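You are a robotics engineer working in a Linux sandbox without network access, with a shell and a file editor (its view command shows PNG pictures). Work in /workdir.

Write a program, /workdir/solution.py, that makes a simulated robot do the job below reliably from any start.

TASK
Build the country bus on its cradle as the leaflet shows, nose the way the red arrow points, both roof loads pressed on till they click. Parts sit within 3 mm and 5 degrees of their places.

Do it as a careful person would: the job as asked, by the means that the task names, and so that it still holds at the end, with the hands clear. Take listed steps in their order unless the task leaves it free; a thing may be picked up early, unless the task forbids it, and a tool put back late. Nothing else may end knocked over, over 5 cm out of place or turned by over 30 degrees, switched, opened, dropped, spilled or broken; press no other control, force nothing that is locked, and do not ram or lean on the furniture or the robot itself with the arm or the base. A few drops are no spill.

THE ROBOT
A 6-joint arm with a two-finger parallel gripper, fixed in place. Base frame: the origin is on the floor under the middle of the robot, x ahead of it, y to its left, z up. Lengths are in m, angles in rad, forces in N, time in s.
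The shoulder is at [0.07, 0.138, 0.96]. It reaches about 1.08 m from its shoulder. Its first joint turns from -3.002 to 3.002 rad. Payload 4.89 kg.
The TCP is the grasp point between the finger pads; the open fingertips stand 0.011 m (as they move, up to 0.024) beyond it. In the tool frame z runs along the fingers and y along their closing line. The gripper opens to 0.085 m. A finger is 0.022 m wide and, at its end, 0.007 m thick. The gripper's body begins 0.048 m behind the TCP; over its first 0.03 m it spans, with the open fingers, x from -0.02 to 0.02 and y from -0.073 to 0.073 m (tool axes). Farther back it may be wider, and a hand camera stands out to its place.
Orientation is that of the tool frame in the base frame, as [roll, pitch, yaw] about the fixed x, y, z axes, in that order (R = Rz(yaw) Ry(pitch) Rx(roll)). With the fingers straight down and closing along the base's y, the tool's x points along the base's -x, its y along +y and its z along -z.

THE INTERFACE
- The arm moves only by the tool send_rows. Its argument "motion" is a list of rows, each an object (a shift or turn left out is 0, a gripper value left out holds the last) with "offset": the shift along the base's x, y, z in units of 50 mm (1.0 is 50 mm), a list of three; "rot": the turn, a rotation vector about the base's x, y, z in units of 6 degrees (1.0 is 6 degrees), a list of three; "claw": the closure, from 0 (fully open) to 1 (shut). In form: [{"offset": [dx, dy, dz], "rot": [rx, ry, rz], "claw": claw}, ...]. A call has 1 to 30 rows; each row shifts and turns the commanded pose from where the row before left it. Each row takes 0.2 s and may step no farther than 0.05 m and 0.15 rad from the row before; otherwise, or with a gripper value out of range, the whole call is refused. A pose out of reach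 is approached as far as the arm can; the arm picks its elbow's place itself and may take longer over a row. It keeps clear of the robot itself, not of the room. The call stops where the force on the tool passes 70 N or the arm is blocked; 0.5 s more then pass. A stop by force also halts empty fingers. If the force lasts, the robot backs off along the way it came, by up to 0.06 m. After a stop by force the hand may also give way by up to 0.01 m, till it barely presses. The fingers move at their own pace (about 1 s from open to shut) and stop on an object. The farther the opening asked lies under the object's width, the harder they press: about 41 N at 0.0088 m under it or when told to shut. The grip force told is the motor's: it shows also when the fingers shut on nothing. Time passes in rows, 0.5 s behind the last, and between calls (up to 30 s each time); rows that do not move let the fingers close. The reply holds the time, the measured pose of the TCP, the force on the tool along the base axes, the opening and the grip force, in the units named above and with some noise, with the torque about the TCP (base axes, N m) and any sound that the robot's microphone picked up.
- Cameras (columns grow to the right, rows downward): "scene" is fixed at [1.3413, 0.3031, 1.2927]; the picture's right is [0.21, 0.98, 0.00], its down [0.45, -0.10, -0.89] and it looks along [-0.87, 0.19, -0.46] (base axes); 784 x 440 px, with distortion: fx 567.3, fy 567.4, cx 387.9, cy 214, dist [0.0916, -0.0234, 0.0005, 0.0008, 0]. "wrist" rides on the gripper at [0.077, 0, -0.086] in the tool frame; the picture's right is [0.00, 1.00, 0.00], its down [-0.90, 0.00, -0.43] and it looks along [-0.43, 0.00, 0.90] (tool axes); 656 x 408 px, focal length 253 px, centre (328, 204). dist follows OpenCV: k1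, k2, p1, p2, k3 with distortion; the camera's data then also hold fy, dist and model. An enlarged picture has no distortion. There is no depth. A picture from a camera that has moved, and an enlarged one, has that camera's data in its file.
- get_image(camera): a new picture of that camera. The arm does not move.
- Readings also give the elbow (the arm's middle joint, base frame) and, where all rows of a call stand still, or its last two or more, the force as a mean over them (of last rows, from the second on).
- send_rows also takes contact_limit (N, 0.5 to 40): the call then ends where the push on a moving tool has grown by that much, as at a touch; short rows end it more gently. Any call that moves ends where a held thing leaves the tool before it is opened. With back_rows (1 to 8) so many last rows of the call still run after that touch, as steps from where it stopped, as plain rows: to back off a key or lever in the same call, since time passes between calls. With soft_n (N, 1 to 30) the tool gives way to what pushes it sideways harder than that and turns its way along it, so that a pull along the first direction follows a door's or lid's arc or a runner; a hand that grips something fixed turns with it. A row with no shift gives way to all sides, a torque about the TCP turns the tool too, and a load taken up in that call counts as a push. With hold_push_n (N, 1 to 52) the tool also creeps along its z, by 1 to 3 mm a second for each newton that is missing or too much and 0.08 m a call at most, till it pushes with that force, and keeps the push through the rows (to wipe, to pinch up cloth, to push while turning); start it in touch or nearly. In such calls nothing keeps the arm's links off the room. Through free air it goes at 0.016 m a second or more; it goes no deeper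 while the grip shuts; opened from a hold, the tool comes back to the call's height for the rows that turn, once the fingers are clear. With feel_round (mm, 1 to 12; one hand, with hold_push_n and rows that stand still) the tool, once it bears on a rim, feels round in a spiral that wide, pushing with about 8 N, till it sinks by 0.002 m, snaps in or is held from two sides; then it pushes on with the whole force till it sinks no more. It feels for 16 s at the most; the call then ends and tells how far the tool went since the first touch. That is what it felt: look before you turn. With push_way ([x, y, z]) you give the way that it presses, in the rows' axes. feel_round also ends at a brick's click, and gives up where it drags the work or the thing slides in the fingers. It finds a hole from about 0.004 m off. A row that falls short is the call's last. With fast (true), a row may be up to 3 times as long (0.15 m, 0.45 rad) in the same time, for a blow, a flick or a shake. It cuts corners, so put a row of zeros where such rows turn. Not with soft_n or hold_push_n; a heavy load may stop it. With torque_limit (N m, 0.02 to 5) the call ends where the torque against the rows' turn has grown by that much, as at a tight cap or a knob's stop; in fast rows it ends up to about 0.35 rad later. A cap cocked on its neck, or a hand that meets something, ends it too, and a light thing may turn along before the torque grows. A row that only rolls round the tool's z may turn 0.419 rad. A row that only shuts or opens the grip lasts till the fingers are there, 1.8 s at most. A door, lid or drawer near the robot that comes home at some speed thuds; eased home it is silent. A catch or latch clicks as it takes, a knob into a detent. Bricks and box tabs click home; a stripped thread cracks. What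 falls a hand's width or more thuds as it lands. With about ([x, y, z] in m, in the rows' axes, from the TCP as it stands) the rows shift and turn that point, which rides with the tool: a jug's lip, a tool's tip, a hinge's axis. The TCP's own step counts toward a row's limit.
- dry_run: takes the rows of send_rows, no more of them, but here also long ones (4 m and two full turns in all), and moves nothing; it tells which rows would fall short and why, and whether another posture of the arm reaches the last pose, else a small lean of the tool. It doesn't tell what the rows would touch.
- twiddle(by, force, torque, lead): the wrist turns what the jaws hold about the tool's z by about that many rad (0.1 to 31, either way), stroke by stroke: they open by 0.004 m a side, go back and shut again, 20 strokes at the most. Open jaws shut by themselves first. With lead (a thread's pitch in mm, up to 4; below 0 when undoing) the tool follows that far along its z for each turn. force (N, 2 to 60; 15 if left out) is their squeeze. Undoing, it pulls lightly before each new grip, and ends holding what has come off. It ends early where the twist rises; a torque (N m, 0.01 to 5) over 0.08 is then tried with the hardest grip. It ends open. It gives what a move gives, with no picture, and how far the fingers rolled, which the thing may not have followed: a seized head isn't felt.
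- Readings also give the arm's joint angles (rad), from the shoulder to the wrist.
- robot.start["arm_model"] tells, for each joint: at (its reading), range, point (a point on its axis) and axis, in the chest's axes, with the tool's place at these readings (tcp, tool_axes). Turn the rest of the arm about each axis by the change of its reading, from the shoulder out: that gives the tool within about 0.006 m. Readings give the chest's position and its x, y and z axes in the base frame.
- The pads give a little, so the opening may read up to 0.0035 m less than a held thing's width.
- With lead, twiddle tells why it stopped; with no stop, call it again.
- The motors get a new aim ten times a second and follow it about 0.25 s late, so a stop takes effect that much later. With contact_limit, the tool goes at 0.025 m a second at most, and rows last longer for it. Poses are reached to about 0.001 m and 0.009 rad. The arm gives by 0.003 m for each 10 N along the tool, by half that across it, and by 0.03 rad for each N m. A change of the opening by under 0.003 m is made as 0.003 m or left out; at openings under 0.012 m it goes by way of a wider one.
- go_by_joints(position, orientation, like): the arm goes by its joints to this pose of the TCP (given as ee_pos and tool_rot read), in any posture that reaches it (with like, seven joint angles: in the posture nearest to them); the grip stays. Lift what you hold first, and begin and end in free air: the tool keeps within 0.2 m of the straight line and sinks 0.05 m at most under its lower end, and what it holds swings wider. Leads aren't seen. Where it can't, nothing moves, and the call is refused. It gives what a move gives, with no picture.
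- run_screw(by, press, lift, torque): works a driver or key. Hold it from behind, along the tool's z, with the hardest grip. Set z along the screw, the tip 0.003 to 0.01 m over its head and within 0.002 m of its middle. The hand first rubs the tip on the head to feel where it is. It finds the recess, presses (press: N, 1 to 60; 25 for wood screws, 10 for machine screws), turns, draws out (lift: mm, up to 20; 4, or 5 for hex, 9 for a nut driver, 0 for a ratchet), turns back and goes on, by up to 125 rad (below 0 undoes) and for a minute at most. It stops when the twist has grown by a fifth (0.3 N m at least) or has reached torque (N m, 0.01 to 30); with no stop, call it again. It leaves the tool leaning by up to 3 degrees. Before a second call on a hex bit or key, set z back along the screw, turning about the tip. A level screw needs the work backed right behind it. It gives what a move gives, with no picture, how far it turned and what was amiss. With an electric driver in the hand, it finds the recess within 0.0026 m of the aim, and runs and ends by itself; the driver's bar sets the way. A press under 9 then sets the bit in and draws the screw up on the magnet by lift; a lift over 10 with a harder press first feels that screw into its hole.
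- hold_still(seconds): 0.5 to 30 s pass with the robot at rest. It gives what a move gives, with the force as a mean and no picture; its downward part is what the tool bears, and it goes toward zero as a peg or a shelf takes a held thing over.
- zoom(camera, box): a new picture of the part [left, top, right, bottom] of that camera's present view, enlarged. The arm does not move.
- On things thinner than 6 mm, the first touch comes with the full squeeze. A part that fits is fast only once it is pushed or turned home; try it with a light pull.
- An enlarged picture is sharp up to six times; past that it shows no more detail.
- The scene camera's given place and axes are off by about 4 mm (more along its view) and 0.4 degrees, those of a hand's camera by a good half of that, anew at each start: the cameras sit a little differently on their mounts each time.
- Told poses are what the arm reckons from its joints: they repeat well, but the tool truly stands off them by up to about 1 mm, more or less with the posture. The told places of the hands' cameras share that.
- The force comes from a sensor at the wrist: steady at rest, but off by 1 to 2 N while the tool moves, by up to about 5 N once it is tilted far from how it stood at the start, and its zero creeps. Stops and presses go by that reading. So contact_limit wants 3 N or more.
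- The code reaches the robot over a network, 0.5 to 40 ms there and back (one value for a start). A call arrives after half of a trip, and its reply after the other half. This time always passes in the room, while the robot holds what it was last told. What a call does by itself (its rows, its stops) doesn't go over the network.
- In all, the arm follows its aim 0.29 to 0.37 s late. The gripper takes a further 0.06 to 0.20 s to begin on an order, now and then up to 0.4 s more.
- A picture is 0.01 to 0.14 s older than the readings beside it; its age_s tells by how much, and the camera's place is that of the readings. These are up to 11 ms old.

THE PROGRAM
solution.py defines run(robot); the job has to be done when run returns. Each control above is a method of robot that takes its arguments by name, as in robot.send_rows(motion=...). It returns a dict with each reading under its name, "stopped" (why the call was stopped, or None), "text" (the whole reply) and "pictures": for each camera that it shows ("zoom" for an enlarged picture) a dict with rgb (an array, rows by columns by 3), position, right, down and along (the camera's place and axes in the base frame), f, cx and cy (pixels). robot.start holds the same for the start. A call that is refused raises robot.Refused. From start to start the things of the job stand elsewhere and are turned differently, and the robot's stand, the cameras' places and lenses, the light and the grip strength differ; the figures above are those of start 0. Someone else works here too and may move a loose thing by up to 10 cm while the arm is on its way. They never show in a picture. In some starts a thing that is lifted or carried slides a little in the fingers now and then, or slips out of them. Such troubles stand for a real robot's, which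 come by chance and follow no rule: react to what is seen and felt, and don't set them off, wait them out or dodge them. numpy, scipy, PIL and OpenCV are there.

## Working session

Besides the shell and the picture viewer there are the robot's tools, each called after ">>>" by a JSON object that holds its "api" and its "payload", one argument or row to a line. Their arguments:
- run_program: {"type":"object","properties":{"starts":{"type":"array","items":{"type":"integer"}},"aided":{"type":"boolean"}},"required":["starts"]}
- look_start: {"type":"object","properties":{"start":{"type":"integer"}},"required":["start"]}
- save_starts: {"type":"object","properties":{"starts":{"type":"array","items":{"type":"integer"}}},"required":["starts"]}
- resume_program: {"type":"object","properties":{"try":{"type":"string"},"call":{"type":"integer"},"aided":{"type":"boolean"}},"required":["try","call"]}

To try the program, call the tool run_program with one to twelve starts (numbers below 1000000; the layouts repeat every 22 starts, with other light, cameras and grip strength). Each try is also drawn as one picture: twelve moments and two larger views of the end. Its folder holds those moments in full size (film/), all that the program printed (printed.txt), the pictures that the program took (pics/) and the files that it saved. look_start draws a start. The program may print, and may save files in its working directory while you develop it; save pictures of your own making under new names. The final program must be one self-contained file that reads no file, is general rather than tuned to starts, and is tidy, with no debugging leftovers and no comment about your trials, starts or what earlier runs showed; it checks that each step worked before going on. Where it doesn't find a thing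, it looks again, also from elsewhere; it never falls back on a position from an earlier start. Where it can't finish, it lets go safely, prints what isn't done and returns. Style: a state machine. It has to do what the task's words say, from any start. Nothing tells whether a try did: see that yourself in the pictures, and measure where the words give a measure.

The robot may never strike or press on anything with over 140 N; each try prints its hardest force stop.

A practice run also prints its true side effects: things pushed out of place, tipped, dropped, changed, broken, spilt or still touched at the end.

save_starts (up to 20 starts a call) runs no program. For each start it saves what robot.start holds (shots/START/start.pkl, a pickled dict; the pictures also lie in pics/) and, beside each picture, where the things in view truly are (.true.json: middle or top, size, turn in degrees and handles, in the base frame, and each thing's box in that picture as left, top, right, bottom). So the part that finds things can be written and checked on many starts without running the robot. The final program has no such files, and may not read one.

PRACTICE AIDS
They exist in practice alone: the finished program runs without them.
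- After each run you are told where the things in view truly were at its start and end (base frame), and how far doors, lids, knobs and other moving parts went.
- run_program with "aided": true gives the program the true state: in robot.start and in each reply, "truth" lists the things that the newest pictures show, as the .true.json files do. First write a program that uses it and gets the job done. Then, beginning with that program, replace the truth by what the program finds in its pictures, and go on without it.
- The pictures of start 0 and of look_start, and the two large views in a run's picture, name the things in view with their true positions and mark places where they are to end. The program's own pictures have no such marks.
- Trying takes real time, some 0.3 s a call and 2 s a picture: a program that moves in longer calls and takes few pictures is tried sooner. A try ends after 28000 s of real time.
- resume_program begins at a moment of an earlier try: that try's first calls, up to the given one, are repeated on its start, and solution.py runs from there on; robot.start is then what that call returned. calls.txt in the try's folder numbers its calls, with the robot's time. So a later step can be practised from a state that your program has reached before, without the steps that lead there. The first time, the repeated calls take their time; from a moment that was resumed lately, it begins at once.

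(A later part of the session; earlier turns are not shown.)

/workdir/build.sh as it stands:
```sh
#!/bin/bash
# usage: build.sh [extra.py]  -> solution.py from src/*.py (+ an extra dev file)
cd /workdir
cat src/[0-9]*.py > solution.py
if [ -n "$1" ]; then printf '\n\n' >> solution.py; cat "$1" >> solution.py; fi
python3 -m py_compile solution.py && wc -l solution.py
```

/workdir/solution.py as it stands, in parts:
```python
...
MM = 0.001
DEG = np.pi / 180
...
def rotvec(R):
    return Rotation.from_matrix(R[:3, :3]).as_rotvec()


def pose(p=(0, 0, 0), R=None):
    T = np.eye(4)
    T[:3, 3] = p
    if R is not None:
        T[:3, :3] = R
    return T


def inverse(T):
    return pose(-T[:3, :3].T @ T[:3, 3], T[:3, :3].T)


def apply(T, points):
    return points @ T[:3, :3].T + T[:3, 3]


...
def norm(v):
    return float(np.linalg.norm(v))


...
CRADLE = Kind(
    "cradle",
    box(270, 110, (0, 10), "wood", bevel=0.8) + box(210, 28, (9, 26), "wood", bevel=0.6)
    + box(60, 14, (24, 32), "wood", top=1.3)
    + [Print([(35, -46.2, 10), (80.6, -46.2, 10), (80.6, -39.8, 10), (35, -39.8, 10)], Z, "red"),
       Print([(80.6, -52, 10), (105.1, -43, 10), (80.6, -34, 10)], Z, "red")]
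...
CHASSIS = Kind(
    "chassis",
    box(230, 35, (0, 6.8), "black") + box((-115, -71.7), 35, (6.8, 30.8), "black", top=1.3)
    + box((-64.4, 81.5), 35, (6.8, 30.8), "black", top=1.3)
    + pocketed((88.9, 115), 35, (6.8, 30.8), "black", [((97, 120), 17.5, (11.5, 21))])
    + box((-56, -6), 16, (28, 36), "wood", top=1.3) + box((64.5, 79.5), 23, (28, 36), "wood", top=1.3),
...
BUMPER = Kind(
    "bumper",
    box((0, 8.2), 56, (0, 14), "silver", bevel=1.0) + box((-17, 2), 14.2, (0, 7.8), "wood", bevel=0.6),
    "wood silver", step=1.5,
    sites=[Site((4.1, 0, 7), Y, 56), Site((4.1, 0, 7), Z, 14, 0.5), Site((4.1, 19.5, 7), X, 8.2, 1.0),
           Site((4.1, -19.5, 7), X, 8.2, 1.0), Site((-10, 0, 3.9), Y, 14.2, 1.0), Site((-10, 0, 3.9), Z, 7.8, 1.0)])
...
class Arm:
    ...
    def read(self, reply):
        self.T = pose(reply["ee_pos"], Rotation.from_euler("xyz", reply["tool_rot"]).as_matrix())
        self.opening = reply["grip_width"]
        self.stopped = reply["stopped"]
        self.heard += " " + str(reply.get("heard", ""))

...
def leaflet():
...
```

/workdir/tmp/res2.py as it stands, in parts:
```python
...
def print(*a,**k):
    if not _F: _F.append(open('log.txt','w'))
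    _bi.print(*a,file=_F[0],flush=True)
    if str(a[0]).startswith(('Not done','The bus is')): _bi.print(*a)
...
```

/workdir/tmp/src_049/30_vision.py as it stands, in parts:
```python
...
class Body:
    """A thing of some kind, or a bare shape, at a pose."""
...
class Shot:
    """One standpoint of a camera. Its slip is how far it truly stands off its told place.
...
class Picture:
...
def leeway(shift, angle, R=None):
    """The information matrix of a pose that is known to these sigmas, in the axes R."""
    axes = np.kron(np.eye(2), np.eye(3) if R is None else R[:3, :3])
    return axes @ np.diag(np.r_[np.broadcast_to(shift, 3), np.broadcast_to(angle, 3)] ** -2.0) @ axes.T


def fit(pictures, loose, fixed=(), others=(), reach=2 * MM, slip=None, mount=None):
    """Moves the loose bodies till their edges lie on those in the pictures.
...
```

View /workdir/tmp/a.png

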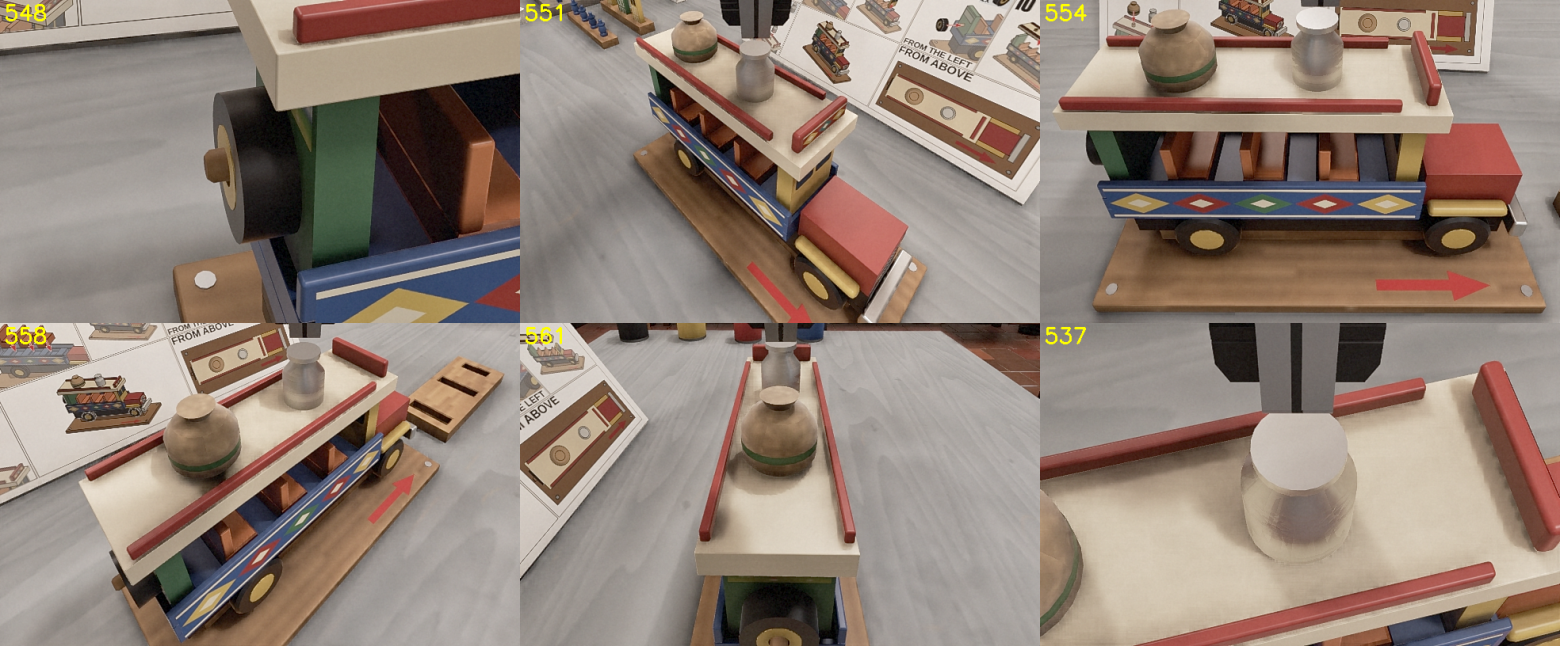

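```bash
cd /workdir && cat tmp/lib.py | head -30; grep -n "class Picture" -A32 src/30_vision.py | head -70; grep -n "^def fit" -A16 src/30_vision.py; grep -n "def picture" -A14 src/40_arm.py; cat runs/049_start235/pics/554_zoom.json; ls runs/049_start227/pics | grep png | tail -8; grep -n "^ON_LEVEL\|^FREE\|^[A-Z_, ]* = " src/30_vision.py
```

```text
import glob,sys,os,pickle,json,time
os.chdir('/workdir'); sys.path.insert(0,'/workdir/tmp')
for _f in sorted(glob.glob('/workdir/src/[0-9]*.py')): exec(compile(open(_f).read(),_f,'exec'))
np.set_printoptions(precision=3,suppress=True,linewidth=200)
NAMES={'bus chassis':CHASSIS,'wheel set':WHEEL_SET,'bus bumper':BUMPER,'bus bonnet':BONNET,'bus body':BODY,'bus bench':BENCH,'windscreen panel':WINDSCREEN,'tail board':TAIL_BOARD,'spare wheel':SPARE_WHEEL,'bus roof':ROOF,'toy milk churn':CHURN,'toy coffee sack':SACK}
41:class Picture:
42-    def __init__(self, data, shot):
43-        self.shot, self.f, self.centre = shot, data["f"], np.array([data["cx"], data["cy"]])
44-        rgb = np.ascontiguousarray(data["rgb"], np.float32)
45-        if shot.cast is None:
46-            shot.cast = colour_cast(rgb)
47-        self.rgb = np.round(rgb / shot.cast).clip(0, 255).astype(np.uint8)
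48-        if data.get("dist") is not None:
49-            K = np.array([[self.f, 0, data["cx"]], [0, data.get("fy", self.f), data["cy"]], [0, 0, 1]])
50-            self.rgb = cv2.undistort(self.rgb, K, np.array(data["dist"], float))
51-        axes = Rotation.from_matrix(np.array([data["right"], data["down"], data["along"]]).T)
52-        self.told = pose(data["position"], axes.as_matrix())
53-        self.size = np.array(self.rgb.shape[1::-1])
54-        self.grey = table_grey(self.rgb)
55-        self._slopes = self._tints = None
56-
57-    def camera(self):
58-        return nudged(self.told @ self.shot.mount, self.shot.slip)
59-
60-    def project(self, points):
61-        """The points' pixels and depths."""
62-        q = apply(inverse(self.camera()), points)
63-        depth = np.maximum(q[..., 2], 1e-3)
64-        return q[..., :2] / depth[..., None] * self.f + self.centre, depth
65-
66-    def rays(self, pixels):
67-        flat = (np.asarray(pixels, float) - self.centre) / self.f
68-        return np.concatenate([flat, np.ones_like(flat[..., :1])], -1) @ self.camera()[:3, :3].T
69-
70-    def shows(self, pixels, margin=3):
71-        return ((pixels > margin) & (pixels < self.size - 1 - margin)).all(-1)
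72-
73-    def on_level(self, pixels, height):
222:def fit(pictures, loose, fixed=(), others=(), reach=2 * MM, slip=None, mount=None):
223-    """Moves the loose bodies till their edges lie on those in the pictures.
224-
225-    loose maps each body to the leeway of its present pose. The fixed bodies are matched but stay
226-    put; the others only hide things. With slip or mount (leeways) each shot's standpoint, or the
227-    camera's place on the hand, is fitted too.
228-    """
229-    shots = list(dict.fromkeys(picture.shot for picture in pictures))
230-    index = {item: 6 * k for k, item in enumerate(list(loose) + (shots if slip is not None else []))}
231-    size = 6 * len(index) + 6
232-    prior = np.zeros((size, size))
233-    for item, k in index.items():
234-        prior[k:k + 6, k:k + 6] = loose.get(item, slip)
235-    prior[-6:, -6:] = leeway(1e-7, 1e-7) if mount is None else mount
236-    scene = list(dict.fromkeys([*loose, *fixed, *others]))
237-    total = np.zeros(size)
238-    blurs = [reach]
151:    def picture(self):
152-        shot = Shot(self.mount, [Body(HandShape.at(self.opening), self.T)], self.cast)
153-        return Picture(self.robot.get_image(camera="wrist")["pictures"]["wrist"], shot)
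154-
155-    def enlarge(self, wide, points, margin):
156-        """The part of the hand's present picture that has the points in it, with a margin (m)."""
157-        pixels, depth = wide.project(points)
158-        pixels = pixels.clip(0, wide.size)
159-        span = np.ptp(pixels, axis=0) + 2 * margin * wide.f / np.median(depth)
160-        size = wide.size * np.clip((span / wide.size).max(), 1 / 6, 1)
161-        corner = np.clip((pixels.min(0) + pixels.max(0) - size) / 2, 0, wide.size - size)
162-        box = np.r_[corner, corner + size]
163-        picture = Picture(self.robot.zoom(camera="wrist", box=box.tolist())["pictures"]["zoom"], wide.shot)
164-        left, top, right, bottom = np.round(box).astype(int)
165-        picture.grey = wide.grey * picture.rgb.mean((0, 1)) / np.maximum(wide.rgb[top:bottom, left:right].mean((0, 1)), 1)
{"position": [0.3799, 0.4036, 1.0174], "right": [-1.0, 0.0022, -0.0025], "down": [-0.0008, 0.5719, 0.8204], "along": [0.0032, 0.8204, -0.5719], "f": 535.8, "cx": 304.1, "cy": 348.8, "age_s": 0.027}564_wrist.png
565_zoom.png
567_wrist.png
568_zoom.png
571_wrist.png
572_zoom.png
574_wrist.png
575_zoom.png
49:            K = np.array([[self.f, 0, data["cx"]], [0, data.get("fy", self.f), data["cy"]], [0, 0, 1]])
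169:EDGE_CONTRAST = 0.012
249:                J = np.zeros((match.count, size))
```

```bash
cd /workdir && grep -n "class Shot" -A12 src/30_vision.py; grep -n "ON_LEVEL\b.*=\|^def leeway" -A2 src/*.py | head -20; cat > tmp/t60.py <<'E'
exec(open('/workdir/tmp/lib.py').read())
def load(run,n):
    f=glob.glob(f'{run}/pics/{n:03d}_*.png')[0]; d=json.load(open(f[:-4]+'.json')); d['rgb']=cv2.imread(f)[...,::-1]
    return Picture(d,Shot(np.eye(4),[],None))
for run,ns in (('runs/049_start235',(551,554,558)),('runs/049_start227',(565,568,572))):
    steps=leaflet()
    def seat(s):
        b=next((o for o in steps if o.kind is s.support),None)
        return (seat(b) if b else C)@pose(np.array(s.at)*MM)
    C=np.eye(4); ch=seat(steps[0]); mid=apply(ch,CHASSIS.model.centre)
    C=pose(np.array([.380,.575,.785])-mid)
    bodies=[Body(CRADLE,C)]+[Body(s.kind,seat(s)) for s in steps]
    bu=next(b for b in bodies if b.kind is BUMPER); T0=bu.T.copy()
    pics=[load(run,n) for n in ns]; rest=[b for b in bodies if b is not bu]
    fit(pics,{},fixed=rest,others=[bu],reach=4*MM,slip=leeway(4*MM,1*DEG))
    fit(pics,{bu:leeway(4*MM,5*DEG)},fixed=rest,reach=3*MM,slip=leeway(2*MM,.5*DEG))
    print(run,'bumper off its seat (mm)',(bu.T-T0)[:3,3]/MM,'deg',norm(rotvec(bu.T@inverse(T0)))/DEG)
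E
OMP_NUM_THREADS=1 python3 tmp/t60.py; cmp solution.py runs/049_start235/solution.py && echo same; grep -c "left the tool" runs/049_start2*/printed.txt
```

```text
29:class Shot:
30-    """One standpoint of a camera. Its slip is how far it truly stands off its told place.
31-
32-    Where the camera's colour cast is not given, it is taken from the first picture.
33-    """
34-
35-    def __init__(self, mount=None, hand=(), cast=None):
36-        self.mount = np.eye(4) if mount is None else mount
37-        self.hand, self.cast = list(hand), cast
38-        self.slip = np.zeros(6)
39-
40-
41-class Picture:
src/30_vision.py:216:def leeway(shift, angle, R=None):
src/30_vision.py-217-    """The information matrix of a pose that is known to these sigmas, in the axes R."""
src/30_vision.py-218-    axes = np.kron(np.eye(2), np.eye(3) if R is None else R[:3, :3])
--
src/35_finder.py:255:ON_LEVEL = leeway([4 * MM, 4 * MM, 0.4 * MM], [0.5 * DEG, 0.5 * DEG, 8 * DEG])
src/35_finder.py-256-
src/35_finder.py-257-
--
src/80_job.py:304:        fit([picture], {now: ON_LEVEL}, others=world.others(body), reach=2 * MM)
src/80_job.py-305-        distance, angle = apart(body.kind, now.T, planned)
src/80_job.py-306-        if distance > 3 * MM or angle > 5 * DEG or quality([picture], now, world.others(body), True) < 0.5 * body.quality:
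runs/049_start235 bumper off its seat (mm) [-0.579 -0.305  0.325] deg 4.280433587449149
runs/049_start227 bumper off its seat (mm) [0.253 1.61  0.808] deg 1.2722436945758404
same
runs/049_start227/printed.txt:0
runs/049_start228/printed.txt:0
runs/049_start229/printed.txt:3
runs/049_start230/printed.txt:0
runs/049_start231/printed.txt:2
runs/049_start232/printed.txt:0
runs/049_start233/printed.txt:0
runs/049_start234/printed.txt:0
runs/049_start235/printed.txt:1
runs/049_start236/printed.txt:1
runs/049_start237/printed.txt:3
runs/049_start238/printed.txt:0
```

```bash
cd /workdir && cp solution.py tmp/final_solution.py && cat > solution.py <<'E'
def run(robot):
    reply = robot.get_image(camera="wrist")
    for thing in reply["truth"]:
        if "bumper" in str(thing) or "chassis" in str(thing):
            print(thing)
E
```

```text
(no output)
```

>>> {"api": "resume_program", "payload": {
  "try": "049_start235",
  "call": 504,
  "aided": true
}}

```text
start 235: the program ran to its end; ended at 750 s after 1 calls; force stops 0; side effects: none; picture: runs/050_start235/film.png
truly, at the start (base frame, m): bus chassis middle [0.229, 0.348, 0.759], turned -38.0 degrees; wheel set middle [0.098, 0.561, 0.76], turned -114.0 degrees; wheel set middle [0.115, 0.685, 0.76], turned 176.0 degrees; bus bumper middle [0.337, 0.687, 0.747], turned -68.0 degrees; bus bonnet middle [0.391, 0.378, 0.754], turned -129.0 degrees; bus body middle [0.785, 0.549, 0.755], turned 90.0 degrees; bus bench middle [0.601, 0.459, 0.761], turned -175.0 degrees; bus bench middle [0.486, 0.3, 0.761], turned 85.0 degrees; bus bench middle [0.62, 0.778, 0.761], turned -106.0 degrees; windscreen panel middle [0.573, 0.565, 0.78], turned 0.0 degrees; tail board middle [0.534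, 0.664, 0.774], turned -166.0 degrees; spare wheel middle [0.424, 0.641, 0.755], turned -84.0 degrees; bus roof middle [0.186, 0.6, 0.753], turned 87.0 degrees; toy milk churn middle [0.447, 0.691, 0.753], turned -121.0 degrees; toy coffee sack middle [0.656, 0.406, 0.757], turned -70.0 degrees; baluster middle [-0.032, 0.61, 0.765], turned 0.0 degrees
truly, at the end (base frame, m): bus chassis middle [0.38, 0.575, 0.785], turned 0.0 degrees; wheel set middle [0.312, 0.575, 0.776], turned 0.0 degrees; wheel set middle [0.465, 0.576, 0.776], turned -180.0 degrees; bus bumper middle [0.491, 0.575, 0.784], turned 0.0 degrees; bus bonnet middle [0.467, 0.576, 0.811], turned 0.0 degrees; bus body middle [0.349, 0.575, 0.812], turned 180.0 degrees; bus bench middle [0.307, 0.575, 0.827], turned 0.0 degrees; bus bench middle [0.349, 0.575, 0.827], turned 0.0 degrees; bus bench middle [0.391, 0.575, 0.827], turned -1.0 degrees; windscreen panel middle [0.428, 0.575, 0.84], turned 0.0 degrees; tail board middle [0.262, 0.575, 0.84], turned 0.0 degrees; spare wheel middle [0.258, 0.575, 0.833], turned 0.0 degrees; bus roof middle [0.349, 0.575, 0.881], turned 0.0 degrees; toy milk churn middle [0.379, 0.575, 0.898], turned 97.0 degrees; toy coffee sack middle [0.309, 0.576, 0.897], turned -68.0 degrees; leaflet middle [0.354, 0.862, 0.873], turned -4.0 degrees
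{'name': 'bus chassis', 'centre': [0.38, 0.575, 0.785], 'size': [0.23, 0.035, 0.038], 'yaw': 0.0, 'tilt': 0, 'foot_top_z': [0.766, 0.804]}
{'name': 'bus bumper', 'centre': [0.491, 0.575, 0.784], 'size': [0.026, 0.056, 0.014], 'yaw': 0.0, 'tilt': 3, 'foot_top_z': [0.777, 0.792]}
```

```bash
cd /workdir && cp tmp/final_solution.py solution.py && md5sum solution.py && cmp solution.py runs/049_start238/solution.py && python3 -m py_compile solution.py && echo restored
```

```text
8a94cb5b30594507ea8436fefc137a87  solution.py
restored
```

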